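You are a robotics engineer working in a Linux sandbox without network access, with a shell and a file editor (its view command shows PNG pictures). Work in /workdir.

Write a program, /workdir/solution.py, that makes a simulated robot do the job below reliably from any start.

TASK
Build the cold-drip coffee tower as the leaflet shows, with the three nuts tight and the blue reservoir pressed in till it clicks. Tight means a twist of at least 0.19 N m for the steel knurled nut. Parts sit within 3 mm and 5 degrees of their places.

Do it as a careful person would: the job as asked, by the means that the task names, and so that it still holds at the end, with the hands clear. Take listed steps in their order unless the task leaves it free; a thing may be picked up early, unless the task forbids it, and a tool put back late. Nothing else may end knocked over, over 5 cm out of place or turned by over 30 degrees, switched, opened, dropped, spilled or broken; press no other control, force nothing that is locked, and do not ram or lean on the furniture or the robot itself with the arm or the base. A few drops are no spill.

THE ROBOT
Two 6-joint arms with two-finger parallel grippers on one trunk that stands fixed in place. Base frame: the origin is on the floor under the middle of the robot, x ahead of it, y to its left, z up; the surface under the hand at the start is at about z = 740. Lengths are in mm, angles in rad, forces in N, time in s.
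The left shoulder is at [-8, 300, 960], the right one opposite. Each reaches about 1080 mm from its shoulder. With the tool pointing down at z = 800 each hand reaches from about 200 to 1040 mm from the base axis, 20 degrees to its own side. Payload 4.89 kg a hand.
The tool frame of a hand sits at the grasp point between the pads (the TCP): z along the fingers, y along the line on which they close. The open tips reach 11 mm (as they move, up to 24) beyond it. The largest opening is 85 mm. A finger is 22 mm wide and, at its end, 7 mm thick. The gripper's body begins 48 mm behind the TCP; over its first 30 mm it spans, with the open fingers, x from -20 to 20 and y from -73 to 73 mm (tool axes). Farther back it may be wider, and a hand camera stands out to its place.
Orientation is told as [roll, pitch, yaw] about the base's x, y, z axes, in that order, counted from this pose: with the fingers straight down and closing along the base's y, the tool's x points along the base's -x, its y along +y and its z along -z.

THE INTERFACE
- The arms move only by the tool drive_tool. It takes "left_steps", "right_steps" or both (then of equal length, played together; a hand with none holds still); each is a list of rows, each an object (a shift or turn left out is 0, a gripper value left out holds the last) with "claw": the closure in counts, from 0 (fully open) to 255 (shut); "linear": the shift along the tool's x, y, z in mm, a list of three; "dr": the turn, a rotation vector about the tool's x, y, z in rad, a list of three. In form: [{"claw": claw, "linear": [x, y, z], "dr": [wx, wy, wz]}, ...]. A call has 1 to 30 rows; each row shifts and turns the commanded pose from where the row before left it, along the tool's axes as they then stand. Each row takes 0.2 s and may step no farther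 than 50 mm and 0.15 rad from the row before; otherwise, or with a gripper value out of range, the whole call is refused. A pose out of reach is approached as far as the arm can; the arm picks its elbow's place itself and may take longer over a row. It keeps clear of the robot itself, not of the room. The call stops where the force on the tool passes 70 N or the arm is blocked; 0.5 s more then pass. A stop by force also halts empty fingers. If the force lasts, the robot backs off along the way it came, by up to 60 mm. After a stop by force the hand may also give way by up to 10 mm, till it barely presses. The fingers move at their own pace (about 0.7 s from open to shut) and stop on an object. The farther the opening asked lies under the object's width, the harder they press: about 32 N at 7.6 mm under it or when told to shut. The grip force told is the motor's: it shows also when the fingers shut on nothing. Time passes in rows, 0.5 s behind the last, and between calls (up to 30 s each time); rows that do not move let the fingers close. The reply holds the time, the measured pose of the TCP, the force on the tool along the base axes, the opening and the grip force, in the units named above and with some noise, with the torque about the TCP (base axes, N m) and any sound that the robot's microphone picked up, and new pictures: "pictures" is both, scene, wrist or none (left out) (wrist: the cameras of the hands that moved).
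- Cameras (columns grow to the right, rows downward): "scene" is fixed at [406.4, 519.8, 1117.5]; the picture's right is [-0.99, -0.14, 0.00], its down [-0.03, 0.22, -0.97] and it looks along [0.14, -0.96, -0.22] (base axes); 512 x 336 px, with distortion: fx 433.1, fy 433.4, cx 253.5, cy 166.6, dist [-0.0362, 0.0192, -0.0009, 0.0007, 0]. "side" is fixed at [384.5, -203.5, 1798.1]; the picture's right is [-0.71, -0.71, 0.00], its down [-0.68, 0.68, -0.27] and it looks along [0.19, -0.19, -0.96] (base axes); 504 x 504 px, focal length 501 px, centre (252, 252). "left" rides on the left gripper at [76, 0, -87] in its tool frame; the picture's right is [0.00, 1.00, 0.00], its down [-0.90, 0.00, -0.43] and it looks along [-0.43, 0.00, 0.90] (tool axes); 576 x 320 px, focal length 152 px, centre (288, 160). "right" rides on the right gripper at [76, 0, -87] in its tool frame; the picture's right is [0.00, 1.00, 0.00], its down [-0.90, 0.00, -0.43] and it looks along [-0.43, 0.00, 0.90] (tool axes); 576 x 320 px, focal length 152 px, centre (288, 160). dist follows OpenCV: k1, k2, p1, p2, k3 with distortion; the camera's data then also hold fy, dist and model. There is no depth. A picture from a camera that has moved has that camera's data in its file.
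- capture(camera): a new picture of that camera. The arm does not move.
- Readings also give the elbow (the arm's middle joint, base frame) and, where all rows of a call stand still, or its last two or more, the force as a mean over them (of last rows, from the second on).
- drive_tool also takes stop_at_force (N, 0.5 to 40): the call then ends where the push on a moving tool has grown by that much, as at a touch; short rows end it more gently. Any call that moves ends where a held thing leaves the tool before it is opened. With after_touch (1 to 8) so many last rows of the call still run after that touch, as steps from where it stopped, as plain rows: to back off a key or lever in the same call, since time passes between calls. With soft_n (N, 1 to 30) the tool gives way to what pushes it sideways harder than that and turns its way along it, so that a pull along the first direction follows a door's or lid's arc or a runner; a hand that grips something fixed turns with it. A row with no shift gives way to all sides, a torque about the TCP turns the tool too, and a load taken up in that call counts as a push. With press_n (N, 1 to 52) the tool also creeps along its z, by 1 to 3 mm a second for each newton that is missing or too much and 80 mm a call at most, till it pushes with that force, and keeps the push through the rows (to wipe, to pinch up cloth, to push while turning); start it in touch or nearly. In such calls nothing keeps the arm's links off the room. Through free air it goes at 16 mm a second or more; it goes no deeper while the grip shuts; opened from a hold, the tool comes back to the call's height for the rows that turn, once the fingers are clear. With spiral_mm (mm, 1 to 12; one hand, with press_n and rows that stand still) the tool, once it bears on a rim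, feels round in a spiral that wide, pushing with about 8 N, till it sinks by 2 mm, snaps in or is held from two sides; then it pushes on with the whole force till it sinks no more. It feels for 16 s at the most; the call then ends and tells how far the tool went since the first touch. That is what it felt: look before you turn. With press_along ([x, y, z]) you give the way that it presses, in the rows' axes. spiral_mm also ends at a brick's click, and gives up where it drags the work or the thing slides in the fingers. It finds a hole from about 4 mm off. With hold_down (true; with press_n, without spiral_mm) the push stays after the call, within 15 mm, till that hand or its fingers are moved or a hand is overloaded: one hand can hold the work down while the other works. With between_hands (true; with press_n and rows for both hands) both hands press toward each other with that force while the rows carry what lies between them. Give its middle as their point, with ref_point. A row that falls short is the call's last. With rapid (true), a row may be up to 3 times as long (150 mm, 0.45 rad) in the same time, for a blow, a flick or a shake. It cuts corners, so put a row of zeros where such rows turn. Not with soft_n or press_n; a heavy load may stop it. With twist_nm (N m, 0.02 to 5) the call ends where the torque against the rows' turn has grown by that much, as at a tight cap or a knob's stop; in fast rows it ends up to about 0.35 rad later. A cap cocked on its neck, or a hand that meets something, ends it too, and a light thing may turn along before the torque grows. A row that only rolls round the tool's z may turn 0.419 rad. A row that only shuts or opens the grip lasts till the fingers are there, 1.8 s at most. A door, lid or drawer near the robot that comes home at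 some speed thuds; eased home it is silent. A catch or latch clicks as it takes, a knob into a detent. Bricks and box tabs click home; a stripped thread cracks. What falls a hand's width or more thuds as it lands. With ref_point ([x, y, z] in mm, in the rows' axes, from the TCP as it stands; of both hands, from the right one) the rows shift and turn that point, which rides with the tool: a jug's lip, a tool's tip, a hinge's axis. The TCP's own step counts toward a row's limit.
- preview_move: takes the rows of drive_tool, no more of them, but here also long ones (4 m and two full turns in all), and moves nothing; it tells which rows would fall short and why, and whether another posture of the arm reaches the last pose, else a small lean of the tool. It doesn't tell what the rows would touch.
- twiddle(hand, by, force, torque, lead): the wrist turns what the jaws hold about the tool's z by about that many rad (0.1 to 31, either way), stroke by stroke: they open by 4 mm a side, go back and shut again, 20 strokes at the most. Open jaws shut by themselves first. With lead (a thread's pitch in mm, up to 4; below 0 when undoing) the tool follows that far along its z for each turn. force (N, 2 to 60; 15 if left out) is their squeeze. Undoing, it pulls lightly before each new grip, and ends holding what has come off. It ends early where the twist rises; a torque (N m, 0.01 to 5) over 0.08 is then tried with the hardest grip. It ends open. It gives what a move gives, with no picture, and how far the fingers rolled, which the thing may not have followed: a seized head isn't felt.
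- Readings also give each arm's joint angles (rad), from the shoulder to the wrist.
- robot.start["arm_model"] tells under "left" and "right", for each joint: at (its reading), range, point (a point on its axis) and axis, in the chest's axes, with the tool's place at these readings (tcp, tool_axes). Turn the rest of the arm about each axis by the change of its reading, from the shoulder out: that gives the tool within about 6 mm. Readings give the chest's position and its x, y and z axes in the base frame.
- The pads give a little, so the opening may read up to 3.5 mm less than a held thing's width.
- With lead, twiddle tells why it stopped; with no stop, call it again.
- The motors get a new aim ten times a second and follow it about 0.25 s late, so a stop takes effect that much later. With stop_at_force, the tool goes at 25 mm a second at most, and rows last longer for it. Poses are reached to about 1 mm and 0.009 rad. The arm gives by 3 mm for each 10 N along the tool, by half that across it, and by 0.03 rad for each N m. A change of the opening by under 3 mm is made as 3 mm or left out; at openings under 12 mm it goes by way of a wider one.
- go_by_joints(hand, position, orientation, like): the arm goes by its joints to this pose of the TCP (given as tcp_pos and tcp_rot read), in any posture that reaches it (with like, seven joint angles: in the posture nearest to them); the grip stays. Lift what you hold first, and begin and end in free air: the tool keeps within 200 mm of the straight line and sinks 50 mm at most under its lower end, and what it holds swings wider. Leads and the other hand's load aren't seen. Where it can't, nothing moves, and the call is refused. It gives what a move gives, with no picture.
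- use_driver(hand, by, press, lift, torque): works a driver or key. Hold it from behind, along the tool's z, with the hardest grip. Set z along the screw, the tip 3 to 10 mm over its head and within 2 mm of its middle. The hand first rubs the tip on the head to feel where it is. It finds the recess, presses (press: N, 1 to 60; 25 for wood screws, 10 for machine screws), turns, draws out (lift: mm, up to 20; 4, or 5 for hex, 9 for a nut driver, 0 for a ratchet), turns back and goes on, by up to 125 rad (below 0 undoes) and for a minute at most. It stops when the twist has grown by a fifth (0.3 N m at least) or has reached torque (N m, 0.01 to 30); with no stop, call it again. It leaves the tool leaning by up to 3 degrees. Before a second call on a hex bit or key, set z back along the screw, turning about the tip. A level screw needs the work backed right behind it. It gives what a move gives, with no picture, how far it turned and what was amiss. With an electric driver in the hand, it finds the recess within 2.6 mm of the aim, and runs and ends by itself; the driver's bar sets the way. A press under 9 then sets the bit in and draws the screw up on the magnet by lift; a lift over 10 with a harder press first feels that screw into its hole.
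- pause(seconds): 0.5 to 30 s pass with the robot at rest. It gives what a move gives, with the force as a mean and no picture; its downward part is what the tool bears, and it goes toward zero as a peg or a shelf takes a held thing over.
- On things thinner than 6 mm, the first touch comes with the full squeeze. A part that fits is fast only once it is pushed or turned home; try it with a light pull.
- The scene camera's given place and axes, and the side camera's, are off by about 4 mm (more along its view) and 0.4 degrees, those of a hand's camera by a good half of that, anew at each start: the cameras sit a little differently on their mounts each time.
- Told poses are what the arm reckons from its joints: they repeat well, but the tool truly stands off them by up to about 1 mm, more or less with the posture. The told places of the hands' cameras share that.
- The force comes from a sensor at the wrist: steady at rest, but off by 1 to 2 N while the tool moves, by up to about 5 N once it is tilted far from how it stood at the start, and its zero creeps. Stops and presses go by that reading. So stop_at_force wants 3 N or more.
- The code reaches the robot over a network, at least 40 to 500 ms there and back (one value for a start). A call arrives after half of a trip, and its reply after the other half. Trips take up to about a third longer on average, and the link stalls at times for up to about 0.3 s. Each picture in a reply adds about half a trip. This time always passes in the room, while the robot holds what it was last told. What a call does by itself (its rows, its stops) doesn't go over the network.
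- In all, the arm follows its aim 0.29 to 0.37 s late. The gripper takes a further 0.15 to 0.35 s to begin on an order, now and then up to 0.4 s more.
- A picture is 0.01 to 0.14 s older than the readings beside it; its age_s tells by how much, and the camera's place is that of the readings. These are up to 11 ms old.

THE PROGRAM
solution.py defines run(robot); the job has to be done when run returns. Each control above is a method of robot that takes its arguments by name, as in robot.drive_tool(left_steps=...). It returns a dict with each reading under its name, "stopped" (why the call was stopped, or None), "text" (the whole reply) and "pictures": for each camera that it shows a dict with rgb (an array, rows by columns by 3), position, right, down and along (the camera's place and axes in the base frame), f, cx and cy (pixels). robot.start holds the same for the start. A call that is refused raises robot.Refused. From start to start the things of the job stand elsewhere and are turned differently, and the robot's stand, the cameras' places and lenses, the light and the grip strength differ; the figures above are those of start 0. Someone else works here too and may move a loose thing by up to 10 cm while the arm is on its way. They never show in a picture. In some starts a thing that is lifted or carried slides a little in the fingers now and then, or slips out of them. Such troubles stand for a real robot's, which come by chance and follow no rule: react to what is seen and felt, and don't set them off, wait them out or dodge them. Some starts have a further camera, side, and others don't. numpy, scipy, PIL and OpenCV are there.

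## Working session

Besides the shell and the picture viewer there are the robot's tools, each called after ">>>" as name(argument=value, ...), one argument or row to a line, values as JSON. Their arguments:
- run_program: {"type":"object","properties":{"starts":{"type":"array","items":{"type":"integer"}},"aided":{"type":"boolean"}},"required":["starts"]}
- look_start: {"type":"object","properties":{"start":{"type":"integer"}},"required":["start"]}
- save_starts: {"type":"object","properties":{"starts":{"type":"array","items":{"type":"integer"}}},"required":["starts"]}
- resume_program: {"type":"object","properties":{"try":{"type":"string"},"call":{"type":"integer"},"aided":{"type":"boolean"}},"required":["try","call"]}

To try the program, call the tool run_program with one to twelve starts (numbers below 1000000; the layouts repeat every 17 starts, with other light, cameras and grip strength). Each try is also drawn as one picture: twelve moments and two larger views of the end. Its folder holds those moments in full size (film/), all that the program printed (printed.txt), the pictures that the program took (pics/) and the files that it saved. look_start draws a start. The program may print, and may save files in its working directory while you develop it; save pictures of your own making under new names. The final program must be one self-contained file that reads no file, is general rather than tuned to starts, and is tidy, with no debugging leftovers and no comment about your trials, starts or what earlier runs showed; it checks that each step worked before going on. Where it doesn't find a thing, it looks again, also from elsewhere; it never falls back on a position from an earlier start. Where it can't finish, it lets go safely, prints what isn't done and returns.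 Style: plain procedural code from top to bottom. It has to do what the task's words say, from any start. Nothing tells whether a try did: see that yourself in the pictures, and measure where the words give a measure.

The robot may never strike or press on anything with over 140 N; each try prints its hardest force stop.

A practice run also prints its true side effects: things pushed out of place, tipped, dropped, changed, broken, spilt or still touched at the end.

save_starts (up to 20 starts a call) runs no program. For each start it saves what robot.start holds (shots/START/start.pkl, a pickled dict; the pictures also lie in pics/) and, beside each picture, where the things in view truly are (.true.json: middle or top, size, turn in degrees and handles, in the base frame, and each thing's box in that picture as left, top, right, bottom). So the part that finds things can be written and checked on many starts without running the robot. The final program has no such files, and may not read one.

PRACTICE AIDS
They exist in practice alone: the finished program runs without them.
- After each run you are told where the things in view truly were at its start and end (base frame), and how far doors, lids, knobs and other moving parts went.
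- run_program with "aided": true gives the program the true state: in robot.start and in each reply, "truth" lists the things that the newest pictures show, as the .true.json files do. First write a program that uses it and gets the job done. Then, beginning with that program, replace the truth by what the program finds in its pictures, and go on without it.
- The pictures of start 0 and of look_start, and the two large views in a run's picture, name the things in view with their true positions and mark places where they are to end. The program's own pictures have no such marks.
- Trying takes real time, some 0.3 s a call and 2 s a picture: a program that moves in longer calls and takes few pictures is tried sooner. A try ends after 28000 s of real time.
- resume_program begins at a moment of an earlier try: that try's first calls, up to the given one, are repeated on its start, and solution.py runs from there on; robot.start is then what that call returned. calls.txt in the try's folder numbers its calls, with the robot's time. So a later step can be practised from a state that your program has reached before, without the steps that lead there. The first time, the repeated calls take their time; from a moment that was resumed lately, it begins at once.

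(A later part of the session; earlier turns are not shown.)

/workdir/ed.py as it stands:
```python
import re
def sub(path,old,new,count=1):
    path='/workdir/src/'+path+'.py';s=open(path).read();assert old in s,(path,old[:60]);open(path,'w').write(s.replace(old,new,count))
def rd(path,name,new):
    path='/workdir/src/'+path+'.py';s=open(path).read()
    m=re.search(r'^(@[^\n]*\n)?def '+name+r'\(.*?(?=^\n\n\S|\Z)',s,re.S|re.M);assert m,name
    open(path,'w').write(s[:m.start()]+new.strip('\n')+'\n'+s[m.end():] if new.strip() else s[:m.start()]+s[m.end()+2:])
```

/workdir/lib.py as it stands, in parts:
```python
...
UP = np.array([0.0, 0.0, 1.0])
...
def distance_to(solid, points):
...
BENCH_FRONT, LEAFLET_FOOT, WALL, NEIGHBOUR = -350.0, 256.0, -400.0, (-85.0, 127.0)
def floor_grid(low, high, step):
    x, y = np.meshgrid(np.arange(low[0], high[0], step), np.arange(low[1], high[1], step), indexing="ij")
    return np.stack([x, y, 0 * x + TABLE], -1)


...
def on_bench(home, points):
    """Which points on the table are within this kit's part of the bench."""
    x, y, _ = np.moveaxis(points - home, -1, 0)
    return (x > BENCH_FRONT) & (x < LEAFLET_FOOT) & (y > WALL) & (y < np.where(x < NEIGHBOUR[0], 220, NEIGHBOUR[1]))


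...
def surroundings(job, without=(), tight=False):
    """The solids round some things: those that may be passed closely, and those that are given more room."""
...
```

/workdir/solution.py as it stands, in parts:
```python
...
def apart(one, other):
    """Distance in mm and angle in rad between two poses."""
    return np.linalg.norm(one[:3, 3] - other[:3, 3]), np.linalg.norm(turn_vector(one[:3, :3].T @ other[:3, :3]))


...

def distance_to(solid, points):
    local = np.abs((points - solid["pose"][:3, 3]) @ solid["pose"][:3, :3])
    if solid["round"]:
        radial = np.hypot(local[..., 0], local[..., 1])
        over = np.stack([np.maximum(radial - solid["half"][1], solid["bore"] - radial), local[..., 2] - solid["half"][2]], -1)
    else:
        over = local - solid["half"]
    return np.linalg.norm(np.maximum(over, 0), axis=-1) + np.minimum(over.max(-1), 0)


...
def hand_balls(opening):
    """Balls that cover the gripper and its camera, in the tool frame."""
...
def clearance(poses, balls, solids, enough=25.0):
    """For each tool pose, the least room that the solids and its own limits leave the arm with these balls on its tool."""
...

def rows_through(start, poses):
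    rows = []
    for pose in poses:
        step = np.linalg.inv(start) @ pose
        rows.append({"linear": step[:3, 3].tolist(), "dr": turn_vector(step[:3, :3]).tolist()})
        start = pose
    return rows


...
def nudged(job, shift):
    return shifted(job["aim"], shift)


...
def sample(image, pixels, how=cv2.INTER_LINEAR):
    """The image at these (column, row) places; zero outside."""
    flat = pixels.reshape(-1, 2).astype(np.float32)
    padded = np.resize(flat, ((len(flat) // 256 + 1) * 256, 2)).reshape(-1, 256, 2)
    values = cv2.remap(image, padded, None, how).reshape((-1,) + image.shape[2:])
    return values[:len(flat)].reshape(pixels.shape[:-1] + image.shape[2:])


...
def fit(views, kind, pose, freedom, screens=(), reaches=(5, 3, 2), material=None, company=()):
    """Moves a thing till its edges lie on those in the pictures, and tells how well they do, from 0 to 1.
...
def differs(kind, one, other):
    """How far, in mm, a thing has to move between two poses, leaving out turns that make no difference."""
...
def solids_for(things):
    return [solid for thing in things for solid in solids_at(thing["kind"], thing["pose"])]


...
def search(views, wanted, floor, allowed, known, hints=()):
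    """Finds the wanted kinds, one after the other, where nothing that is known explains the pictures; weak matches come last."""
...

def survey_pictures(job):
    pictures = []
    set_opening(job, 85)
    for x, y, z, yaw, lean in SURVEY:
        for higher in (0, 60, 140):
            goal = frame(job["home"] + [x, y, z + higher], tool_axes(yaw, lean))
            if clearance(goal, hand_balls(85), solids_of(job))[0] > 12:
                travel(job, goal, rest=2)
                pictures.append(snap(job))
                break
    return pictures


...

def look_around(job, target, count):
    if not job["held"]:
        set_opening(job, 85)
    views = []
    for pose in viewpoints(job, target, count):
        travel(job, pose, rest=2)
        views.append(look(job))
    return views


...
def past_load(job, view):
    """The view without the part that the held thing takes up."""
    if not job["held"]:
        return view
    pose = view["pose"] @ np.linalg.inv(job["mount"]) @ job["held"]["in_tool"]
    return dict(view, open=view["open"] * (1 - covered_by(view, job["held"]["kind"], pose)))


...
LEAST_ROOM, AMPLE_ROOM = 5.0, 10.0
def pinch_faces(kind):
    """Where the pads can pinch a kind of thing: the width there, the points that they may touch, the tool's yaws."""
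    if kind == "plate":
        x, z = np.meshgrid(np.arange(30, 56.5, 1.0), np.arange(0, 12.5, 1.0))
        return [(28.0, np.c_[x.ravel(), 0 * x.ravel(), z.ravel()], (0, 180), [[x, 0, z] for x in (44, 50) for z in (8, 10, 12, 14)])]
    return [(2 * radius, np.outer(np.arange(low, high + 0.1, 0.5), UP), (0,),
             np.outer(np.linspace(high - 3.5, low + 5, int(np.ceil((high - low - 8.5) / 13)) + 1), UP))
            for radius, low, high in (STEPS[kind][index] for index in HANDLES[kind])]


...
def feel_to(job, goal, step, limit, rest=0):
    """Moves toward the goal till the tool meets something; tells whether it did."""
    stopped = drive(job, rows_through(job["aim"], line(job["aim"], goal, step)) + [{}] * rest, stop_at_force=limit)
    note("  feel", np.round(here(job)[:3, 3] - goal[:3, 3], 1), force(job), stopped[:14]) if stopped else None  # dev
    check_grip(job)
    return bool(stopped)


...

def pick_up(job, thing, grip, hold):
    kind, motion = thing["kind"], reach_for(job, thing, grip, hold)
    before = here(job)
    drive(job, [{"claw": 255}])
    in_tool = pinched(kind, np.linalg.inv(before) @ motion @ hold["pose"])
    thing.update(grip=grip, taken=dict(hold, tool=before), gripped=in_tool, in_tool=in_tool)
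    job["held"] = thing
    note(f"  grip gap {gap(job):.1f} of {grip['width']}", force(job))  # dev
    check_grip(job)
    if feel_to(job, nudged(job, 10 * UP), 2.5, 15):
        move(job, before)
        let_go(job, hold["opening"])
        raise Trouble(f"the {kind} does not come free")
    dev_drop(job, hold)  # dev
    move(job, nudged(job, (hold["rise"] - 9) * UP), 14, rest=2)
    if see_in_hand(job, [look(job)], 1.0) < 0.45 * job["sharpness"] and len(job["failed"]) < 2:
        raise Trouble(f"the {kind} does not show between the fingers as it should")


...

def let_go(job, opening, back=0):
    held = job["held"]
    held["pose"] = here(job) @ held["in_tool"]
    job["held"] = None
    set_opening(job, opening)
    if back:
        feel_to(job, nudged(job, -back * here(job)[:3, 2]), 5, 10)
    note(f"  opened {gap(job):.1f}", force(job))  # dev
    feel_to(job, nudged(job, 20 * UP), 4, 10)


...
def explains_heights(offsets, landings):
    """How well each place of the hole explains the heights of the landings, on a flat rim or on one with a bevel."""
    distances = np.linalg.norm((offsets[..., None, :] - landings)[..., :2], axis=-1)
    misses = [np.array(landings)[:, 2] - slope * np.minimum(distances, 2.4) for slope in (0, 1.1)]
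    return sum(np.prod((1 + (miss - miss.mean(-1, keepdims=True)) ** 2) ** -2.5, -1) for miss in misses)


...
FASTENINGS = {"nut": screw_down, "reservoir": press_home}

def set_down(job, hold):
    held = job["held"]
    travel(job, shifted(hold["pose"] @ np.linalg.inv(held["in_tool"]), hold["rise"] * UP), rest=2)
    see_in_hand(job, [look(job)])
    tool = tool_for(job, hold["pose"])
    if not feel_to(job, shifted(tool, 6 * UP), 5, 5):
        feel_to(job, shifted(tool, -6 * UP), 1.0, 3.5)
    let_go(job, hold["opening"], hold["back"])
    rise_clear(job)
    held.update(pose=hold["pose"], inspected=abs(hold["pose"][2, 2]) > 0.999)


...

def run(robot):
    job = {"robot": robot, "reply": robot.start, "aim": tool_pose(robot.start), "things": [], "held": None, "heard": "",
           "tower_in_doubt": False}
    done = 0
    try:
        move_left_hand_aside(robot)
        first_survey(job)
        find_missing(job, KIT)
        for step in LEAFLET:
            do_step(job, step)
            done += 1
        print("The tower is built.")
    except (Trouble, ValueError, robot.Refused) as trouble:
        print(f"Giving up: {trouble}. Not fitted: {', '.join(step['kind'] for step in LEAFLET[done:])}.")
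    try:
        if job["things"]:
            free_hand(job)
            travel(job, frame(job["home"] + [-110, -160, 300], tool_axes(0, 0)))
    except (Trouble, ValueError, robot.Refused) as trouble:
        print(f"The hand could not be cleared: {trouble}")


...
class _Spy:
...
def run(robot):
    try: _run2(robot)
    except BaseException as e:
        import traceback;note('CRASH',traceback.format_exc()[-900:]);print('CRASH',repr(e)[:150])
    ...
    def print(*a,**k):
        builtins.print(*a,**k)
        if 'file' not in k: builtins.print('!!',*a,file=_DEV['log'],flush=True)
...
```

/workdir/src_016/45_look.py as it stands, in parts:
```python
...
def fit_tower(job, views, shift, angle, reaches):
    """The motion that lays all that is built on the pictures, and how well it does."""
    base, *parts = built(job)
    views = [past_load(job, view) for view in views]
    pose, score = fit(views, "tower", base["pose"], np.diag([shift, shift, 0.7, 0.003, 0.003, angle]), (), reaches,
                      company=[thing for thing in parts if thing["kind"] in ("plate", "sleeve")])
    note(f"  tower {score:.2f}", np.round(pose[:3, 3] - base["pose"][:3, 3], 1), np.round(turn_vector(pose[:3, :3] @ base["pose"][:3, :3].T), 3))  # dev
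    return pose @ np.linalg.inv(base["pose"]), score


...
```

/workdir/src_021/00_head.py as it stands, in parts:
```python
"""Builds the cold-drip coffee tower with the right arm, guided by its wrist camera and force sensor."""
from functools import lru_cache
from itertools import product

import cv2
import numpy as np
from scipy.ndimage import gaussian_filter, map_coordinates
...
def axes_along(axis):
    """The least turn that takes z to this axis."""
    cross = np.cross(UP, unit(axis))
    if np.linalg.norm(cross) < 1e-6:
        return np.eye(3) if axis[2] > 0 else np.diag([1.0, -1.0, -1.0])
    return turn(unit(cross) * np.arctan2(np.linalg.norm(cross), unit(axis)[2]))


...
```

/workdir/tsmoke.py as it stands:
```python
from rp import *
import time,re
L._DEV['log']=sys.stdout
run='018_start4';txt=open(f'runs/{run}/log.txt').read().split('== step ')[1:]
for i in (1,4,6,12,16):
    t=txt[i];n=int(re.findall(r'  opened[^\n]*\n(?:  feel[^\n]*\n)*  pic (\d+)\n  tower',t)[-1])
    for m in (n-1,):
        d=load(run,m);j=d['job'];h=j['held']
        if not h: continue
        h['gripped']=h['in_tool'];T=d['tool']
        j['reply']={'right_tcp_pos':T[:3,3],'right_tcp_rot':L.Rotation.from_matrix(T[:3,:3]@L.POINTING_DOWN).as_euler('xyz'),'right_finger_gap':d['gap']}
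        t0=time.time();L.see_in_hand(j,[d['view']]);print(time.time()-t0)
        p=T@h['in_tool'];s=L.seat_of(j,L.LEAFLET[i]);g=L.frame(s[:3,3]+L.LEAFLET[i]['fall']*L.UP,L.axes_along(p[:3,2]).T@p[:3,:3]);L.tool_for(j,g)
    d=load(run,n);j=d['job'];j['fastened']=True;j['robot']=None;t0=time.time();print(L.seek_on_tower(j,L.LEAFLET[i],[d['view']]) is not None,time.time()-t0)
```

```bash
cd /workdir && awk '/== step 0 /,/== step 1 /' runs/022_start86/log.txt | head -40; echo; awk '/== step 0 /,/== step 1 /' runs/022_start82/log.txt | head -16; echo;  awk '/== step 4 /,/== step 5 /' runs/022_start91/log.txt | head -24; echo; awk '/== step 14 /,/== step 15 /' runs/022_start88/log.txt | head -24; grep -h "seated TRUE" runs/022*/log.txt | awk '{print $NF}' | sort | uniq -c
```

```text
== step 0 call 27
carafe final 0 10/7 [ 399. -250.  740.] tilt 0 t=32
  pic 12
  confirm 0.46 0.47 0.82 [-0.2  0.  -0.1]
  pic 13
  confirm 0.47 0.47 0.83 [ 0.   0.2 -0.1]
  grip gap 55.7 of 56 [ 0.16 -0.4   0.  ]
  pic 14
  in hand 0.49 [-0.1 -0.  -1.1]
  sag 25 30 0
  pic 15
  in hand 0.48 [ 0.  -0.  -0.1]
  tower 0.66 [-0.1 -0.1  0.6] [-0.     0.002  0.   ]
  sag 25 0 0
  pic 16
  in hand 0.51 [ 0.  -0.  -0.1] -> #27 +0.02 [1.6 0.  0. ] a0.07
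  tower 0.63 [-0.3  0.   0.7] [-0.001  0.001 -0.   ]
!! carafe: the carafe has shifted so that the hand has no room
  sag 25 10 30
  pic 17
  in hand 0.26 [0. 0. 0.] -> #2 +0.07 [-0.7 -0.4 -2.5] a0.01
  feel [ 0.  -0.7 10.4] [ 1.   0.2 -0.7] stopped in row
  opened 69.1 [ 0.91  0.09 -0.16]
  pic 18
  pic 19
  pic 20
  tower 0.62 [-0.  -0.3  0.1] [-0.     0.001 -0.003]
  pic 21
  pic 22
  pic 23
  pic 24
search bar1.19 rac0.90 res1.07t90 spr1.03 dri1.11 sle1.05 sle1.03 sle1.00 sle0.98 sle0.96 sle0.95 pla1.12 pla1.08 cov1.14 car0.94 cyl0.94 fil0.84 nut0.91 nut0.86 nut0.84 []
carafe final 0 10/7 [ 358. -129.  740.] tilt 0 t=155
  pic 25
  confirm 0.50 0.51 0.69 [-1.2 -1.5 -0.3]
  pic 26
  confirm 0.51 0.51 0.72 [-1.1 -1.2 -0.4]
  grip gap 54.7 of 56 [ 0.28 -0.52  0.12]
  pic 27
  in hand 0.51 [ 0.2  0.1 -0.1]

== step 0 call 27
carafe final 0 10/7 [ 440. -358.  740.] tilt 0 t=32
  pic 12
  confirm 0.68 0.67 0.72 [-0.   0.1 -0. ]
  pic 13
  confirm 0.61 0.61 0.78 [ 0.   0.1 -0.1]
  grip gap 55.7 of 56 [-1.43  0.74  0.09]
  pic 14
  in hand 0.66 [ 0.3 -0.1 -0.2]
  sag 25 30 0
  pic 15
  in hand 0.61 [-0.  -0.  -0.1]
  tower 0.77 [ 0.1 -0.4  0.2] [-0.001  0.     0.002]
  sag 25 0 0
  feel [ 0.9 -0.  78.3] [-0.7  0.4  0.2] stopped in row
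!! carafe: the carafe is not between the fingers

== step 4 call 160
  pic 36
  pic 37
  pic 38
  tower 0.71 [ 0.1  0.6 -0.8] [-0.001  0.001 -0.002]
plate final -15 10/10 [ 898. -241.  740.] tilt 0 t=404
  pic 39
  confirm 0.80 0.80 0.74 [-0.   0.   0.1]
  pic 40
  confirm 0.70 0.70 0.72 [0.1 0.1 0. ]
  feel [-0.   0.6  4.5] [-0.4  0.3  2.1] stopped in row
!! plate: the fingers met something at the plate
  pic 41
  pic 42
  pic 43
  pic 44
search bar1.21 rac0.97 res1.07t79 spr1.19 dri1.25 sle1.14 sle1.10 sle1.07 pla1.24 cov1.22 cyl1.04 fil1.01 nut1.02 nut0.98 nut0.85 pla1.18 []
plate final 30 8/10 [ 870. -189.  740.] tilt 0 t=453
  pic 45
  confirm 0.68 0.68 0.74 [0.  0.4 0.3]
  pic 46
  confirm 0.59 0.59 0.68 [0.3 0.1 0.2]
  grip gap 27.7 of 28.0 [-0.93  1.71  0.31]
  pic 47

== step 14 call 515
nut park 15 10/10 [ 659. -441.  740.] tilt 0 t=1436
  pic 114
  confirm 0.48 0.49 0.57 [ 0.1  0.2 -0. ]
  pic 115
  way up 1 0.47 0.26
  confirm 0.45 0.46 0.56 [-0.   0.1 -0. ]
  grip gap 23.2 of 24.6 [ 0.29 -0.02 -1.43]
  pic 116
  in hand 0.66 [ 0.1 -0.1  0.1]
  pic 117
  in hand 0.63 [0.1 0.  0.1]
  feel [ 0.5 -0.2 22.5] [ 0.7 -0.3 -1.9] stopped in row
!! nut: the nut is not between the fingers
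  pic 118
  pic 119
  pic 120
  pic 121
search bar0.98 rac0.88 dri1.12 cov1.14 res0.87t90 nut0.80 []
nut final 0 10/10 [ 482. -236.  740.] tilt 0 t=1496
  pic 122
  confirm 0.53 0.53 0.67 [-0.1 -0.  -0. ]
  pic 123
  way up 1 0.51 0.32
    167 t0
```

```bash
cd /workdir && cp -r src src_022 && cat > q.py <<'E'
from ed import *
rd('55_choose','free_spots','''
def free_spots(job, thing):
    """Places on the bench with the most room round them, and well away from the wall and the front edge."""
    spots = floor_grid(job["home"][:2] + [BENCH_FRONT + 70, WALL + 120], job["home"][:2] + [LEAFLET_FOOT - 60, 170], 15)
    spots = spots[on_bench(job["home"], spots)]
    firm, loose = surroundings(job, [thing])
    room = np.min([distance_to(solid, spots + 10 * UP) for solid in firm[1:] + loose], 0)
    roomy_from = np.maximum(job["home"][:2] + [BENCH_FRONT + 190, WALL + 240], [430, -np.inf])
    worth = np.minimum(room, 110) - np.maximum(roomy_from - spots[:, :2], 0) @ [0.7, 0.5] \\
        - 1000 * (room < (80 if thing["kind"] == "plate" else 50))
    chosen = []
    for index in np.argsort(-worth):
        if worth[index] > -500 and len(chosen) < 4 and all(np.linalg.norm(spots[index] - spot) > 70 for spot in chosen):
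            chosen.append(spots[index])
    return chosen
''')
E
python3 q.py; ./mk dev_main.py; cat par.sh; sed -n 1,200p tsim.py | head -70; grep -h " park " runs/02[0-2]*/log.txt | awk '{print $1}' | sort | uniq -c
```

```text
#!/bin/bash
# usage: par.sh script.py a b c d ...   (splits args over 2 procs)
export OMP_NUM_THREADS=1 OPENBLAS_NUM_THREADS=1; S=$1; shift; A=(); B=(); i=0
for x in "$@"; do if ((i++%2)); then B+=($x); else A+=($x); fi; done
python3 $S ${A[@]} > /tmp/o1 2>&1 & python3 $S ${B[@]} > /tmp/o2 2>&1; wait; cat /tmp/o1 /tmp/o2
from viz import *
import time
from lib import *
def layout(s):
    F=pickle.load(open(f'data/found{s}.pkl','rb'));th=[dict(kind=k,pose=p,score=1) for k,p in F];th[0]['placed']=True
    return {'things':th,'home':th[0]['pose'][:3,3].copy(),'held':None,'tower_in_doubt':False,'failed':[],'leaflet':pickle.load(open('data/leaf.pkl','rb'))[s]}
def place(job,step,x):
    forget(job,[x]);x.update(placed=True,pose=shifted(seat_of(job,step),(214-step['height'])*UP*(step['kind']=='nut')));job['things'].append(x)
def solve(job,step,most=5):
    txt=''
    for _ in range(most):
        try: x,p,final=choose_move(job,step)
        except Trouble as e: return False,txt+' NONE'
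        if p is None:
            try: a,b=plan_push(job,x)
            except Trouble: return False,txt+' NONE'
            w=unit(b[:3,3]-a[:3,3]);txt+=f" PUSH{np.degrees(np.arctan2(w[1],w[0])):.0f}/{np.degrees(np.arccos(-a[2,2])):.0f}"
            ends=carry(x['pose'],np.outer([0,STEPS[x['kind']][-1][2]],UP)) if x['kind'] in STEPS else None
            if x['kind']=='sleeve':
                ends=ends[np.argsort(ends@w)];ax=unit(ends[1]-ends[0]);near=ends[0]+45*w;d=near-ends[1];t=d@ax+np.sqrt(max(84**2-(d@d-(d@ax)**2),0))
                x['pose']=frame(near,axes_along(ends[1]+t*ax-near))
            else: x['pose']=shifted(x['pose'],40*w)
            continue
        txt+=f" {x['kind'][:3]}{'' if final else '>P'+('L' if p['put']['pose'][2,2]<.9 else '')} {p['grip']['lean']}:{p['take']['room']:.0f}/{p['put']['room']:.0f}"+('t' if p['take']['opening']-p['grip']['width']<9 else '')
        if final: place(job,step,x);return True,txt
        x['pose']=p['put']['pose']
    return False,txt+' LOOP'
if __name__=='__main__':
  for s in map(int,sys.argv[1:]):
    job=layout(s);out='';t0=time.time()
    for step in LEAFLET:
        t=time.time();ok,txt=solve(job,step)
        if not ok or '>' in txt or 't' in txt.split(':')[-1] or time.time()-t>15 or int(txt.split(':')[-1].split('/')[0])<7: out+=' |'+txt+f' ({time.time()-t:.0f}s)'*(time.time()-t>15)+('' if ok else ' '+step['kind'].upper())
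        if not ok: place(job,step,next(x for x in loose_parts(job) if x['kind']==step['kind']))
    print(s,f'{time.time()-t0:.0f}s',out,flush=True)
      6 carafe
      5 cylinder
      3 dripper
      8 filter
     35 nut
     18 reservoir
     15 spreader
```

```bash
cd /workdir && cat > q.py <<'E'
from ed import *
import re
s=open('tsim.py').read().replace("""if final else '>P'+""","""if final else f'>P{p["put"]["pose"][0,3]-job["home"][0]-BENCH_FRONT:.0f}'+""")
open('tsim.py','w').write(s)
E
python3 q.py; timeout 570 ./par.sh tsim.py 0 1 2 3 4 5 6 7 8 9 10 11 12 13 14 15 16
```

```text
0 19s  | res>P128L 70:10/10 pla 0:10/10 | nut>P190 30:9/9 nut 0:10/10
2 21s  | spr>P190 30:8/8 spr 0:10/7 | nut>P190 15:10/10 nut 0:10/10 | nut>P190 30:9/9 nut 0:10/10 | res>P143L 90:9/10 dri>P145L 130:10/10 dri 70:6/6
4 24s  | cyl>P520 30:10/10 cyl 0:10/10 | fil>P520 15:10/10 fil 0:10/5 | nut>P250 15:10/10 nut 0:10/10 | res>P297L -130:10/10 res 70:10/10
6 17s  | spr>P175 30:8/8 spr 0:10/7 | res>P128L 90:10/10 pla 0:10/10 | nut>P505 38:8/8 nut 0:10/10
8 13s  | nut>P190 15:10/10 nut 0:10/10
10 16s  | nut>P190 30:9/9 nut 0:10/10 | res>P143L 70:10/10 nut>P175 30:9/9 nut 0:10/10
12 17s  | spr>P175 30:8/8 spr 0:10/7 | nut>P190 30:8/9 nut 0:10/10
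14 18s  | fil>P190 30:10/10 fil 0:10/5 | res>P158L 90:10/10 pla 0:10/10 | nut>P175 15:10/10 nut 0:10/10 | nut>P175 15:10/10 nut 0:10/10
16 17s  | car>P175 15:10/10 car 0:10/7 | nut>P190 30:9/9 nut 0:10/10
1 24s  | fil>P520 30:10/10 fil 0:10/5 | res>P473L 56:10/10 pla 0:10/10 | nut>P520 15:10/10 nut 0:10/10
3 18s  | spr>P175 30:8/8 spr 0:10/7 | res>P128L 70:10/10 pla 0:10/10 | nut>P505 15:10/10 nut 0:10/10
5 17s  | spr>P175 30:8/8 spr 0:10/7 | nut 0:6/10 | res>P218L 130:10/10 res 30:10/10
7 16s  | spr>P175 30:8/8 spr 0:10/7 | res 90:6/10
9 24s  | spr>P280 30:8/8 spr 0:10/7 | nut>P265 15:10/10 nut 0:10/10 | nut>P265 30:9/9 nut 0:10/10
11 18s  | cyl>P520 30:10/10 cyl 0:10/10 | res>P473L 70:10/10 pla 0:10/10 | nut>P190 30:9/9 nut 0:10/10
13 22s  | car>P325 30:10/10 car 0:10/7 | cyl>P520 30:10/10 cyl 0:10/10 | fil>P520 15:10/10 fil 0:10/5 | nut>P235 30:9/9 nut 0:10/10
15 17s  | spr>P175 30:7/8 spr 0:10/7 | nut>P205 30:9/9 nut 0:10/10
```

```bash
cd /workdir && ./mk final && wc solution.py && grep -n "note(\|dev\b\|dev_\|truth\|pickle\|open(" solution.py; python3 - <<'E'
import ast,re,collections
s=open('/workdir/solution.py').read();t=ast.parse(s)
names=collections.Counter(n.id for n in ast.walk(t) if isinstance(n,ast.Name) and isinstance(n.ctx,ast.Load))
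for n in t.body:
    if isinstance(n,(ast.FunctionDef,ast.ClassDef)) and not names[n.name]: print('unused def',n.name)
    if isinstance(n,ast.Assign):
        for x in ast.walk(n):
            if isinstance(x,ast.Name) and isinstance(x.ctx,ast.Store) and not names[x.id]: print('unused const',x.id)
    if isinstance(n,(ast.Import,ast.ImportFrom)):
        for a in n.names:
            if not names[a.asname or a.name]: print('unused import',a.name)
for f in ast.walk(t):
    if isinstance(f,ast.FunctionDef):
        loads={n.id for n in ast.walk(f) if isinstance(n,ast.Name) and isinstance(n.ctx,ast.Load)}
        st={n.id for n in ast.walk(f) if isinstance(n,ast.Name) and isinstance(n.ctx,ast.Store)}|{a.arg for a in f.args.args}
        u=st-loads-{'_'}
        if u: print(f.name,'unused',u)
print(collections.Counter(min(len(l)//10*10,140) for l in s.split('\n') if len(l)>119))
print([ (i+1,len(l)) for i,l in enumerate(s.split('\n')) if len(l)>136])
print(re.findall(r'\n\n\n\n+',s).__len__())
print([f.name for f in t.body if isinstance(f,ast.FunctionDef) and not ast.get_docstring(f) and f.end_lineno-f.lineno>5])
E
```

```text
  2185  14372 110404 solution.py
unused def axes_along
unused def run
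Counter({120: 69, 130: 12, 140: 1})
[(1573, 138), (1805, 144)]
0
['distance_to', 'rows_through', 'survey_pictures', 'look_around', 'pick_up', 'let_go', 'set_down', 'run']
```

```bash
cd /workdir && cat src/35_find.py
```

```text
# ---------------------------------------------------------------- finding things

# Brightness, redness and yellowness against the mat, as logarithms: their means, then the triangle of their spreads.
MATERIALS = {
    "mat": [-0.23, 0.011, -0.007, 0.19, -0.016, 0.010, -0.012, 0.004, 0.012],
    "pine": [-0.18, 0.086, 0.035, 0.14, -0.018, 0.013, -0.013, 0.006, 0.011],
    "wall": [-0.49, 0.062, -0.019, 0.19, -0.007, 0.016, -0.011, 0.018, 0.019],
    "walnut": [-1.05, 0.253, 0.120, 0.20, -0.046, 0.043, -0.059, 0.031, 0.037],
    "sheen": [-0.68, 0.146, -0.002, 0.13, -0.028, 0.022, -0.024, 0.014, 0.016],
    "oak": [-0.83, 0.219, 0.303, 0.22, -0.014, 0.017, -0.035, 0.026, 0.032],
    "copper": [-1.33, 0.592, 0.630, 0.30, -0.100, 0.047, -0.207, 0.074, 0.083],
    "brass": [-1.18, 0.273, 0.998, 0.32, -0.065, 0.031, -0.271, 0.078, 0.195],
    "black": [-1.48, 0.031, -0.069, 0.28, -0.026, 0.026, -0.028, 0.021, 0.037],
    "blue": [-0.88, -0.279, -0.387, 0.17, 0.040, 0.060, 0.040, 0.040, 0.035],
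    "glass": [-0.45, -0.058, -0.081, 0.13, 0.002, 0.027, 0.010, 0.020, 0.021],
    "white": [-0.12, -0.016, -0.075, 0.19, -0.015, 0.010, -0.012, 0.004, 0.013],
    "steel": [-0.53, 0.016, -0.064, 0.28, -0.034, 0.022, -0.045, 0.017, 0.023]}
MADE_OF = {"tower": "walnut", "bar": "oak", "rack": "oak", "reservoir": "blue", "spreader": "black", "dripper": "brass",
           "sleeve": "copper", "plate": "walnut", "cover": "walnut", "carafe": "glass", "cylinder": "glass",
           "filter": "white", "nut": "steel"}
FURNITURE = ("tower", "bar", "rack")
PALE = ("steel", "white", "glass")
CELL, LEVELS = 4.0, 28
LEAST_MATCH, GOOD_MATCH = 0.5, 0.7
# The bench, from where the base is set out: its front edge, the leaflet's foot, the wall and the next kit's near corner.
BENCH_FRONT, LEAFLET_FOOT, WALL, NEIGHBOUR = -350.0, 256.0, -400.0, (-85.0, 127.0)


def floor_grid(low, high, step):
    x, y = np.meshgrid(np.arange(low[0], high[0], step), np.arange(low[1], high[1], step), indexing="ij")
    return np.stack([x, y, 0 * x + TABLE], -1)


def mat_colour(views, low, high):
    """The colour of the well-lit mat between two corners; most of what lies on it is darker."""
    points = floor_grid(low, high, 8).reshape(-1, 3)
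    colours = np.concatenate([sample(view["rgb"], project(view, points))[in_sight(view, points, [])] for view in views])
    brighter = np.argsort(colours.sum(1))[int(0.55 * len(colours)):int(0.9 * len(colours))]
    return np.median(colours[brighter], 0)


def on_bench(home, points):
    """Which points on the table are within this kit's part of the bench."""
    x, y, _ = np.moveaxis(points - home, -1, 0)
    return (x > BENCH_FRONT) & (x < LEAFLET_FOOT) & (y > WALL) & (y < np.where(x < NEIGHBOUR[0], 220, NEIGHBOUR[1]))


def tell_materials(view, mat, home=None):
    """Adds to the view how likely each pixel is to show each material; pale ones are told only against the bench."""
    red, green, blue = np.log((view["rgb"] + 4) / (mat + 4)).transpose(2, 0, 1)
    tint = np.stack([(red + green + blue) / 3, red - green, green - blue], -1)
    odds = {}
    for name, numbers in MATERIALS.items():
        spread = np.zeros((3, 3), np.float32)
        spread[np.tril_indices(3)] = numbers[3:]
        off = (tint - np.float32(numbers[:3])) @ np.linalg.inv(spread).T
        odds[name] = (1 + (off ** 2).sum(-1) / 5) ** -4 / np.linalg.det(spread)
    total = sum(odds.values()) + 1.5 * odds["mat"] + 0.05
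    view["shows"] = {name: odds[name] / total for name in set(MADE_OF.values())}
    view["shows"]["steel"] += view["shows"]["white"]
    view["shows"]["walnut"] += odds["sheen"] / total
    if home is not None:
        pixels = np.stack(np.meshgrid(np.arange(tint.shape[1]), np.arange(tint.shape[0])), -1)
        rays = np.dstack([(pixels - view["middle"]) / view["f"], np.ones(tint.shape[:2])]) @ view["pose"][:3, :3].T
        eye = view["pose"][:3, 3]
        bench = on_bench(home, eye + rays * (TABLE - eye[2]) / np.minimum(rays[..., 2:], -1e-3))
        for name in PALE:
            view["shows"][name] *= bench


def body_points(kind):
    """Points spread through a kind of thing and through a skin of air round it."""
    corners = CREASES[kind][:, 0]
    points = np.random.default_rng(0).uniform(corners.min(0) - 10, corners.max(0) + 10, (40000, 3))
    points = points[points[:, 2] < (30 if kind == "tower" else 100)]
    depth = np.min([distance_to(solid, points) for solid in SOLIDS[kind]], 0)
    return points[depth < -1.5][:110], points[(depth > 4) & (depth < 9)][:110]


BODIES = {kind: body_points(kind) for kind in SOLIDS}


def lowest(kind, pose):
    return carry(pose, CREASES[kind][:, 0])[:, 2].min()


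def resting_tilts(kind):
    """The tilts at which a kind of thing can rest on a flat top."""
    if kind not in STEPS:
        return [0.0]
    profile = np.array([[side * radius, z] for radius, *ends in STEPS[kind] for z in ends for side in (-1, 1)], float)
    faces = ConvexHull(profile).equations
    tilts = np.unique(np.round(np.arccos(-faces[:, 1]), 3))
    return tilts[:2] if kind == "sleeve" else tilts


def resting_poses(kind):
    """The ways that a kind of thing can rest, with its middle over the origin."""
    period = 1 if kind in STEPS else 180 if kind in ("bar", "rack") else 120
    for tilt in list(resting_tilts(kind)) + ([1.05, 2.05] if kind in ("reservoir", "cylinder", "carafe") else []):
        for yaw in range(0, 360, 20) if np.sin(tilt) > 0.01 else range(0, period, 10):
            pose = spun(frame(), yaw) @ frame(axes=turn([0, tilt, 0]))
            middle = middle_of(kind, pose)
            yield shifted(pose, [-middle[0], -middle[1], -lowest(kind, pose)])


def perches(kind):
    """Heights over the table at which its lowest point may be: on the table, a plate, the rack, the base or the bar."""
    if kind in FURNITURE:
        return [0]
    return [0, 12, 22, 26] + {"reservoir": [14], "carafe": [14], "dripper": [2]}.get(kind, [])


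def material_volume(views, material, floor):
    """For each cell over the floor grid, how much the views that show it agree on this material."""
    cells = (floor[None] + CELL * (np.arange(LEVELS) + 0.5)[:, None, None, None] * UP).astype(np.float32)
    votes, voters = 0, 0
    for view in views:
        if "cells" not in view:
            view["cells"] = np.concatenate([project(view, level).astype(np.float32) for level in cells])
        free = view["free"].astype(np.float32)
        votes = votes + cv2.remap(view["shows"][material] * free, view["cells"], None, cv2.INTER_LINEAR)
        voters = voters + cv2.remap(free, view["cells"], None, cv2.INTER_LINEAR)
    return (votes / np.maximum(voters, 2)).reshape(cells.shape[:3])


def guesses(kind, volume, floor, allowed, count):
    """The resting poses that best fill the volume with the thing and leave its skin of air empty."""
    margin, (rows, columns) = 36, allowed.shape
    padded = np.pad(volume, ((0, 12), (margin, margin), (margin, margin)))
    found = []
    for pose in resting_poses(kind):
        for perch in {height // 12 * 12 for height in perches(kind)}:
            fill = np.zeros(allowed.shape, np.float32)
            for points, weight in zip(BODIES[kind], (1.0, -0.8)):
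                points = carry(pose, points) + perch * UP
                cells = np.floor(points[points[:, 2] > 0] / CELL + [0.5, 0.5, 0]).astype(int) + [margin, margin, 0]
                fill += weight / len(cells) * sum(padded[z, x:x + rows, y:y + columns] for x, y, z in cells)
            for _ in range(count + 1):
                x, y = np.unravel_index(np.argmax(fill * allowed), fill.shape)
                guess = shifted(pose, floor[x, y] + perch * UP)
                found.append((fill[x, y] + likeliness(kind, guess), guess))
                fill[max(x - 6, 0):x + 7, max(y - 6, 0):y + 7] = 0
    spots = []
    for fill, pose in sorted(found, key=lambda guess: -guess[0]):
        middle = middle_of(kind, pose)
        spot = next((spot for spot in spots if np.linalg.norm((spot["middle"] - middle)[:2]) < 24), None)
        if spot is None and len(spots) < count + 2 and (len(spots) < count or fill > 0.4 * spots[count - 1]["fill"]):
            spots.append({"middle": middle, "fill": fill, "poses": [pose]})
        elif spot and fill > 0.75 * spot["fill"] and len(spot["poses"]) < (24 if count == 1 and spot is spots[0] else 8):
            spot["poses"].append(pose)
    return [pose for spot in spots for pose in spot["poses"]]


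def rim_guesses(kind, views, floor, allowed, count, solids):
    """The places where the widest rim of a standing thing shows best, whatever its colour."""
    radius, _, top = max(STEPS[kind])
    points, votes, voters = floor_grid(floor[0, 0], floor[-1, -1] + 0.75 * CELL, CELL / 2), 0, 0
    for view in views:
        pixels = project(view, points + top * UP)
        slope = np.dot(np.stack(np.gradient(np.log(sample(view["rgb"], pixels).mean(-1) + 20)), -1), [1, 1j])
        weight = sample(view["free"], pixels, cv2.INTER_NEAREST) * (250 / np.linalg.norm(points - view["pose"][:3, 3], axis=-1)) ** 2
        votes, voters = votes + weight * slope ** 2 / (np.abs(slope) ** 2 + 0.03 ** 2), voters + weight
    spokes = np.add.outer(np.arange(-32, 33, CELL / 2), 1j * np.arange(-32, 33, CELL / 2))
    rings = [np.exp(-0.3 * (np.abs(spokes) - size) ** 2) for size in [radius] + [r for r, z in MOUTHS.get(kind, []) if z == top]]
    pattern = sum(ring / ring.sum() for ring in rings) * np.exp(2j * np.angle(spokes))
    match = sum(cv2.filter2D(part(votes) / (voters + 0.7), -1, part(pattern).copy(), borderType=cv2.BORDER_CONSTANT)
                for part in (np.real, np.imag)) * np.kron(allowed, np.ones((2, 2)))
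    for solid in solids:
        match *= distance_to(solid, points + 3 * UP) > radius / 2
    poses = []
    for _ in range(count + 2):
        x, y = np.unravel_index(np.argmax(match), match.shape)
        poses.append(frame(points[x, y]))
        match[max(x - 8, 0):x + 9, max(y - 8, 0):y + 9] = 0
    return poses


def middle_of(kind, pose):
    return carry(pose, BODIES[kind][0].mean(0) * UP)


def upended(kind, pose):
    return pose @ frame([0, 0, STEPS[kind][-1][2]], POINTING_DOWN)


def likeliness(kind, pose):
    """What speaks for a pose beforehand: things mostly stand the right way up, and tall ones seldom on their heads."""
    if pose[2, 2] < -0.9 and kind in STEPS:
        return 0.07 if kind == "nut" and pose[2, 2] < -0.999 else -0.1
    return 0.1 if pose[2, 2] > 0.999 else 0.0


def differs(kind, one, other):
    """How far, in mm, a thing has to move between two poses, leaving out turns that make no difference."""
    if kind in STEPS:
        ends = np.outer([0, STEPS[kind][-1][2]], UP)
        rim = STEPS[kind][-1][0] * np.linalg.norm(one[:3, 2] - other[:3, 2])
        return max(np.linalg.norm(carry(one, ends) - carry(other, ends), axis=1).max(), rim)
    corners = CREASES[kind][::7, 0]
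    turns = (0, 180) if kind in ("bar", "rack") else (0, 120, 240)
    return min(np.linalg.norm(carry(one, corners) - carry(spun(other, angle), corners), axis=1).max() for angle in turns)


def colour_match(views, kind, pose, screens):
    """How much more the thing's material shows inside its outline than just outside it; a pale one may not show at all."""
    inside, outside = [[0]], [[0]]
    for view in views:
        eye, shows = view["pose"][:3, 3], view["shows"][MADE_OF[kind]]
        points, _, ways = outline(kind, pose, eye)
        beside, off = on_silhouette(kind, pose, eye, points, ways)
        for values, spots in ((inside, carry(pose, BODIES[kind][0])), (outside, beside[off])):
            values.append(sample(shows, project(view, spots[in_sight(view, spots, screens)])))
    inside, outside = np.concatenate(inside), np.concatenate(outside)
    return max(inside.sum() / (len(inside) + 10) - outside.mean(), 0 if MADE_OF[kind] in PALE else -1)


def at_rest(kind, pose):
    """The pose set exactly on the face and the perch that it nearly rests on; None if it is propped up."""
    tilt = np.arccos(np.clip(pose[2, 2], -1, 1))
    nearest = min(resting_tilts(kind), key=lambda resting: abs(resting - tilt))
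    middle = middle_of(kind, pose)
    change = turn((nearest - tilt) * unit(np.cross(UP, pose[:3, 2])))
    level = frame(middle + change @ (pose[:3, 3] - middle), change @ pose[:3, :3])
    drop = min((lowest(kind, level) - TABLE - perch for perch in perches(kind)), key=abs)
    return shifted(level, -drop * UP) if abs(nearest - tilt) < 0.1 and abs(drop) < 3.5 else None


def best_views(views, kind, pose):
    body = carry(pose, BODIES[kind][0])
    worth = [in_sight(view, body, []).mean() / np.linalg.norm(view["pose"][:3, 3] - body[0]) for view in views]
    return [views[index] for index in np.argsort(worth)[:-7:-1]]


def locate(views, kind, guess, screens):
    """Fits a thing near the guess, at rest if that will do; gives its pose and how well it matches the pictures."""
    views, rest, fits = best_views(views, kind, guess), at_rest(kind, guess), []
    if rest is not None:
        fits.append(fit(views, kind, rest, SLIDING, screens))
    if kind not in FURNITURE:
        pose, score = fit(views, kind, guess, TUMBLING, screens)
        rest = at_rest(kind, pose)
        if rest is None:
            doubt = 0.25 if abs(pose[2, 2]) > 0.98 else 0.06
            fits.append((pose, score - doubt - 0.05 * max(TABLE - 2 - lowest(kind, pose), 0)))
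        elif not fits or differs(kind, rest, fits[0][0]) > 1.5:
            fits.append(fit(views, kind, rest, SLIDING, screens, (3, 2)))
    rated = [(pose, score + 0.5 * (colour_match(views, kind, pose, screens) + likeliness(kind, pose))) for pose, score in fits]
    return max(rated, key=lambda result: result[1])


def sharpened(views, kind, rough_poses, screens):
    """The guesses after a rough fit by material, without doubles."""
    poses = []
    for pose in rough_poses:
        standing = kind not in STEPS or abs(pose[2, 2]) > 0.999
        if MADE_OF[kind] not in PALE or not standing:
            pose = fit(best_views(views, kind, pose)[:4], kind, pose, SLIDING if standing else TUMBLING, screens,
                       (9, 9, 6, 4), MADE_OF[kind])[0]
        if all(differs(kind, pose, other) > 5 for other in poses):
            poses.append(pose)
    return poses


def overlap(kind, pose, solids):
    """The share of a thing that would lie inside these solids."""
    body = BODIES[kind][0]
    body = carry(pose, body[body[:, 2] > SPIGOTS.get(kind, 0)])
    return np.mean(np.min([distance_to(solid, body) for solid in solids] + [np.ones(len(body))], 0) < 0)


def covered_by(view, kind, pose):
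    """The pixels of a view that a thing takes up."""
    covered = np.zeros_like(view["open"])
    for solid in solids_at(kind, pose):
        section = ring(12) if solid["round"] else np.array([[1, 1, 0], [1, -1, 0], [-1, -1, 0], [-1, 1, 0]])
        corners = np.concatenate([section - UP, section + UP]) * (solid["half"] + 1.5)
        pixels = project(view, carry(solid["pose"], corners))
        if pixels.max() < 5000:
            cv2.fillConvexPoly(covered, cv2.convexHull(np.round(pixels).astype(np.int32)), 1)
    return covered


def blot_out(views, thing):
    """Marks a thing's pixels as explained; those of a flat one still count for whatever may stand on it."""
    kind = thing["kind"]
    for view in views:
        rest = 1 - covered_by(view, kind, thing["pose"])
        if kind in FURNITURE or kind == "plate":
            for material in {MADE_OF[kind], "walnut"} | ({"steel"} if kind != "plate" else set()):
                view["shows"][material] = view["shows"][material] * rest
        else:
            view["free"] = view["free"] * rest


def solids_for(things):
    return [solid for thing in things for solid in solids_at(thing["kind"], thing["pose"])]


def in_holders(kind, things):
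    """The poses in which the rack or the bar would hold a kind of thing."""
    holder, places, height = ("rack", RACK_PEGS, 12) if kind == "sleeve" else ("bar", BAR_HOLES, 26 - SPIGOTS.get(kind, 0))
    return [shifted(thing["pose"] @ place, height * UP) for thing in things for place in places
            if thing["kind"] == holder and (kind == "sleeve" or kind in SPIGOTS)]


def search(views, wanted, floor, allowed, known, hints=()):
    """Finds the wanted kinds, one after the other, where nothing that is known explains the pictures; weak matches come last."""
    views = [dict(view, free=view["open"], shows=dict(view["shows"])) for view in views]
    found, candidates, wanted = [], [], list(wanted)

    def accept(least):
        for thing in sorted(candidates, key=lambda thing: -thing["score"]):
            if thing["kind"] in wanted and thing["score"] > least \
                    and overlap(thing["kind"], thing["pose"], solids_for(known + found)) < 0.05:
                found.append(thing)
                wanted.remove(thing["kind"])
                blot_out(views, thing)

    for thing in known:
        blot_out(views, thing)
    for kind in [kind for kind in MADE_OF if kind in wanted]:
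        count, screens = wanted.count(kind), solids_for(known + found)
        volume = material_volume(views, MADE_OF[kind], floor)
        poses = sharpened(views, kind, guesses(kind, volume, floor, allowed, count), screens)
        poses += rim_guesses(kind, views, floor, allowed, count, screens) if MADE_OF[kind] in PALE else []
        poses += in_holders(kind, known + found) + [hint["pose"] for hint in hints if hint["kind"] == kind]
        for pose, score in (locate(views, kind, guess, screens) for guess in poses):
            candidates.append({"kind": kind, "pose": pose, "score": score})
        accept(GOOD_MATCH)
    accept(LEAST_MATCH)
    for thing in found: thing["all"] = [(c["pose"], c["score"]) for c in candidates if c["kind"] == thing["kind"]]  # dev
    return found
```

```bash
cd /workdir && sed -n '1573p;1805p' solution.py && cat > q.py <<'E'
from ed import *
import re
s=open('src/00_head.py').read();m=re.search(r'def axes_along.*?\n\n\n',s,re.S);open('dev_hooks.py','a').write(m.group(0));rd('00_head','axes_along','')
sub('00_head','''"""Builds the cold-drip coffee tower with the right arm, guided by its wrist camera and force sensor."""''','''"""Builds the cold-drip coffee tower with the right arm, guided by its wrist camera and force sensor.

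The parts are found by laying their known shapes on the pictures. Each is gripped so that the hand has room both on the
bench and at the tower, looked at in the fingers, felt into its seat, and looked at once more after it has been let go.
Poses are 4 x 4 matrices in the base frame; lengths are in mm. All that is known during a run is kept in the dict `job`.
"""''')
sub('05_parts','def distance_to(solid, points):\n','def distance_to(solid, points):\n    """How far points are from a solid; below zero inside it."""\n')
sub('20_move','def rows_through(start, poses):\n','def rows_through(start, poses):\n    """The rows for drive_tool that lead from the start through these poses."""\n')
sub('45_look','def survey_pictures(job):\n','def survey_pictures(job):\n    """Pictures of the whole bench, each taken from as low as there is room for."""\n')
sub('45_look','def look_around(job, target, count):\n','def look_around(job, target, count):\n    """Views of a point from several sides."""\n')
sub('60_act','def pick_up(job, thing, grip, hold):\n','def pick_up(job, thing, grip, hold):\n    """Grips a thing and lifts it; the opening, the force and a picture tell whether that worked."""\n')
sub('60_act','def let_go(job, opening, back=0):\n','def let_go(job, opening, back=0):\n    """Opens the fingers and draws them off the thing."""\n')
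sub('70_run','def set_down(job, hold):\n','def set_down(job, hold):\n    """Puts the held thing down on the bench."""\n')
sub('70_run','def run(robot):\n','def run(robot):\n    """Finds the kit, works through the leaflet, and takes the hand clear."""\n')
sub('60_act','''    return sum(np.prod((1 + (miss''','''    return sum(np.prod((1 + (miss''')
E
python3 q.py; ./mk final; awk 'length>132 {print FILENAME": "FNR": "$0}' solution.py
```

```text
        near = [part for part in parts if clearance(way, hand_balls(round(take(grip)["opening"])), solids_for([part])).min() < LEAST_ROOM]
        pose, score = fit([past_load(job, view) for view in views], receiver["kind"], guess, np.diag([0.7, 0.7, 0.4, 0, 0, 0]), screens, (3, 2))
solution.py: 843:         weight = sample(view["free"], pixels, cv2.INTER_NEAREST) * (250 / np.linalg.norm(points - view["pose"][:3, 3], axis=-1)) ** 2
solution.py: 1346:         return [(28.0, np.c_[x.ravel(), 0 * x.ravel(), z.ravel()], (0, 180), [[x, 0, z] for x in (44, 50) for z in (8, 10, 12, 14)])]
solution.py: 1380:                 if len(touched) and np.ptp(touched[:, 2]) >= 4 and room > 1.2 and all(apart(tool, other)[0] > 1.5 for other in tools):
solution.py: 1383:                     cost += 0.025 * abs(lean) + 0.15 * max(20 - np.linalg.norm(np.ptp(touched, axis=0)), 0) + 2 * number + 2.5 * end_on
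solution.py: 1574:         near = [part for part in parts if clearance(way, hand_balls(round(take(grip)["opening"])), solids_for([part])).min() < LEAST_ROOM]
solution.py: 1754:     for way, farthest in [(down, 70), (first_down, 30 * (down @ first_down < 0.95)), (np.cross(y, down), 12), (np.cross(down, y), 12)]:
solution.py: 1807:         pose, score = fit([past_load(job, view) for view in views], receiver["kind"], guess, np.diag([0.7, 0.7, 0.4, 0, 0, 0]), screens, (3, 2))
solution.py: 1892:         touched = feel_to(job, nudged(job, -(min(left - 4, 25) if quick else min(left + 6, 12)) * UP), 3 if quick else 1, 4.5, rest=2)
solution.py: 2072:     if differs(kind, pose, motion @ home) < 3.5 and pose[2, 2] > np.cos(np.radians(5)) and (job["fastened"] or kind not in FASTENINGS):
```

```bash
cd /workdir && cat > q.py <<'E'
from ed import *
sub('35_find','''        weight = sample(view["free"], pixels, cv2.INTER_NEAREST) * (250 / np.linalg.norm(points - view["pose"][:3, 3], axis=-1)) ** 2
''','''        nearness = 250 / np.linalg.norm(points - view["pose"][:3, 3], axis=-1)
        weight = sample(view["free"], pixels, cv2.INTER_NEAREST) * nearness ** 2
''')
sub('50_plan','''    """Where the pads can pinch a kind of thing: the width there, the points that they may touch, the tool's yaws."""''','''    """Where the pads can pinch a kind of thing: the width, the points that they may touch, the tool's yaws, spots to aim at."""''')
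sub('50_plan','''        return [(28.0, np.c_[x.ravel(), 0 * x.ravel(), z.ravel()], (0, 180), [[x, 0, z] for x in (44, 50) for z in (8, 10, 12, 14)])]
''','''        face = np.c_[x.ravel(), 0 * x.ravel(), z.ravel()]
        return [(28.0, face, (0, 180), [[x, 0, z] for x in (44, 50) for z in (8, 10, 12, 14)])]
''')
sub('50_plan','''                if len(touched) and np.ptp(touched[:, 2]) >= 4 and room > 1.2 and all(apart(tool, other)[0] > 1.5 for other in tools):
''','''                new = all(apart(tool, other)[0] > 1.5 for other in tools)
                if new and len(touched) and np.ptp(touched[:, 2]) >= 4 and room > 1.2:
''')
sub('50_plan','''                    cost += 0.025 * abs(lean) + 0.15 * max(20 - np.linalg.norm(np.ptp(touched, axis=0)), 0) + 2 * number + 2.5 * end_on
''','''                    scant = max(20 - np.linalg.norm(np.ptp(touched, axis=0)), 0)
                    cost += 0.025 * abs(lean) + 0.15 * scant + 2 * number + 2.5 * end_on
''')
sub('55_choose','''        near = [part for part in parts if clearance(way, hand_balls(round(take(grip)["opening"])), solids_for([part])).min() < LEAST_ROOM]
''','''        balls = hand_balls(round(take(grip)["opening"]))
        near = [part for part in parts if clearance(way, balls, solids_for([part])).min() < LEAST_ROOM]
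''')
sub('60_act','''    for way, farthest in [(down, 70), (first_down, 30 * (down @ first_down < 0.95)), (np.cross(y, down), 12), (np.cross(down, y), 12)]:
''','''    sideways = np.cross(y, down)
    for way, farthest in [(down, 70), (first_down, 30 * (down @ first_down < 0.95)), (sideways, 12), (-sideways, 12)]:
''')
sub('60_act','''        pose, score = fit([past_load(job, view) for view in views], receiver["kind"], guess, np.diag([0.7, 0.7, 0.4, 0, 0, 0]), screens, (3, 2))
''','''        views = [past_load(job, view) for view in views]
        pose, score = fit(views, receiver["kind"], guess, np.diag([0.7, 0.7, 0.4, 0, 0, 0]), screens, (3, 2))
''')
sub('60_act','''        touched = feel_to(job, nudged(job, -(min(left - 4, 25) if quick else min(left + 6, 12)) * UP), 3 if quick else 1, 4.5, rest=2)
''','''        stroke = min(left - 4, 25) if quick else min(left + 6, 12)
        touched = feel_to(job, nudged(job, -stroke * UP), 3 if quick else 1, 4.5, rest=2)
''')
sub('70_run','''    if differs(kind, pose, motion @ home) < 3.5 and pose[2, 2] > np.cos(np.radians(5)) and (job["fastened"] or kind not in FASTENINGS):
''','''    in_place = differs(kind, pose, motion @ home) < 3.5 and pose[2, 2] > np.cos(np.radians(5))
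    if in_place and (job["fastened"] or kind not in FASTENINGS):
''')
E
python3 q.py; ./mk final; awk 'length>132' solution.py | wc -l; timeout 500 python3 tsmoke.py 2>&1 | tail -12;  timeout 200 python3 tsim.py 2; ls resume.txt; md5sum solution.py; cp solution.py final_023.py; rm -rf src_023; cp -r src src_023; du -sh runs; df -h . | tail -1
```

```text
0
  tower 0.68 [ 0.3 -0.6 -0.2] [-0.002 -0.     0.004]
  tower 0.66 [ 0.4 -0.6 -0.1] [-0.002 -0.     0.004]
  seen 0.98 rest 0.86 [-0.1  0.2 -0.4] 0.5 tilt 0.7
  seated 
True 0.1741178035736084
  in hand 0.57 [0. 0. 0.]
0.22227263450622559
  tower 0.87 [-0.1 -0.3  0.1] [ 0.    -0.    -0.001]
  tower 0.48 [-0.  -0.1  0.2] [ 0.    -0.     0.003]
  seen 1.23 rest 0.77 [1.5 0.8 0.3] 1.7 tilt 0.3
  seated 
True 0.2162792682647705
2 22s  | spr>P190 30:8/8 spr 0:10/7 | nut>P190 15:10/10 nut 0:10/10 | nut>P190 30:9/9 nut 0:10/10 | res>P143L 90:9/10 dri>P145L 130:10/10 dri 70:6/6
3e2f0f502c4b1d23228dd0c481a31275  solution.py
9.6G	runs
/dev/vda        252G   12G   70G  14% /ls: cannot access 'resume.txt': No such file or directory
```

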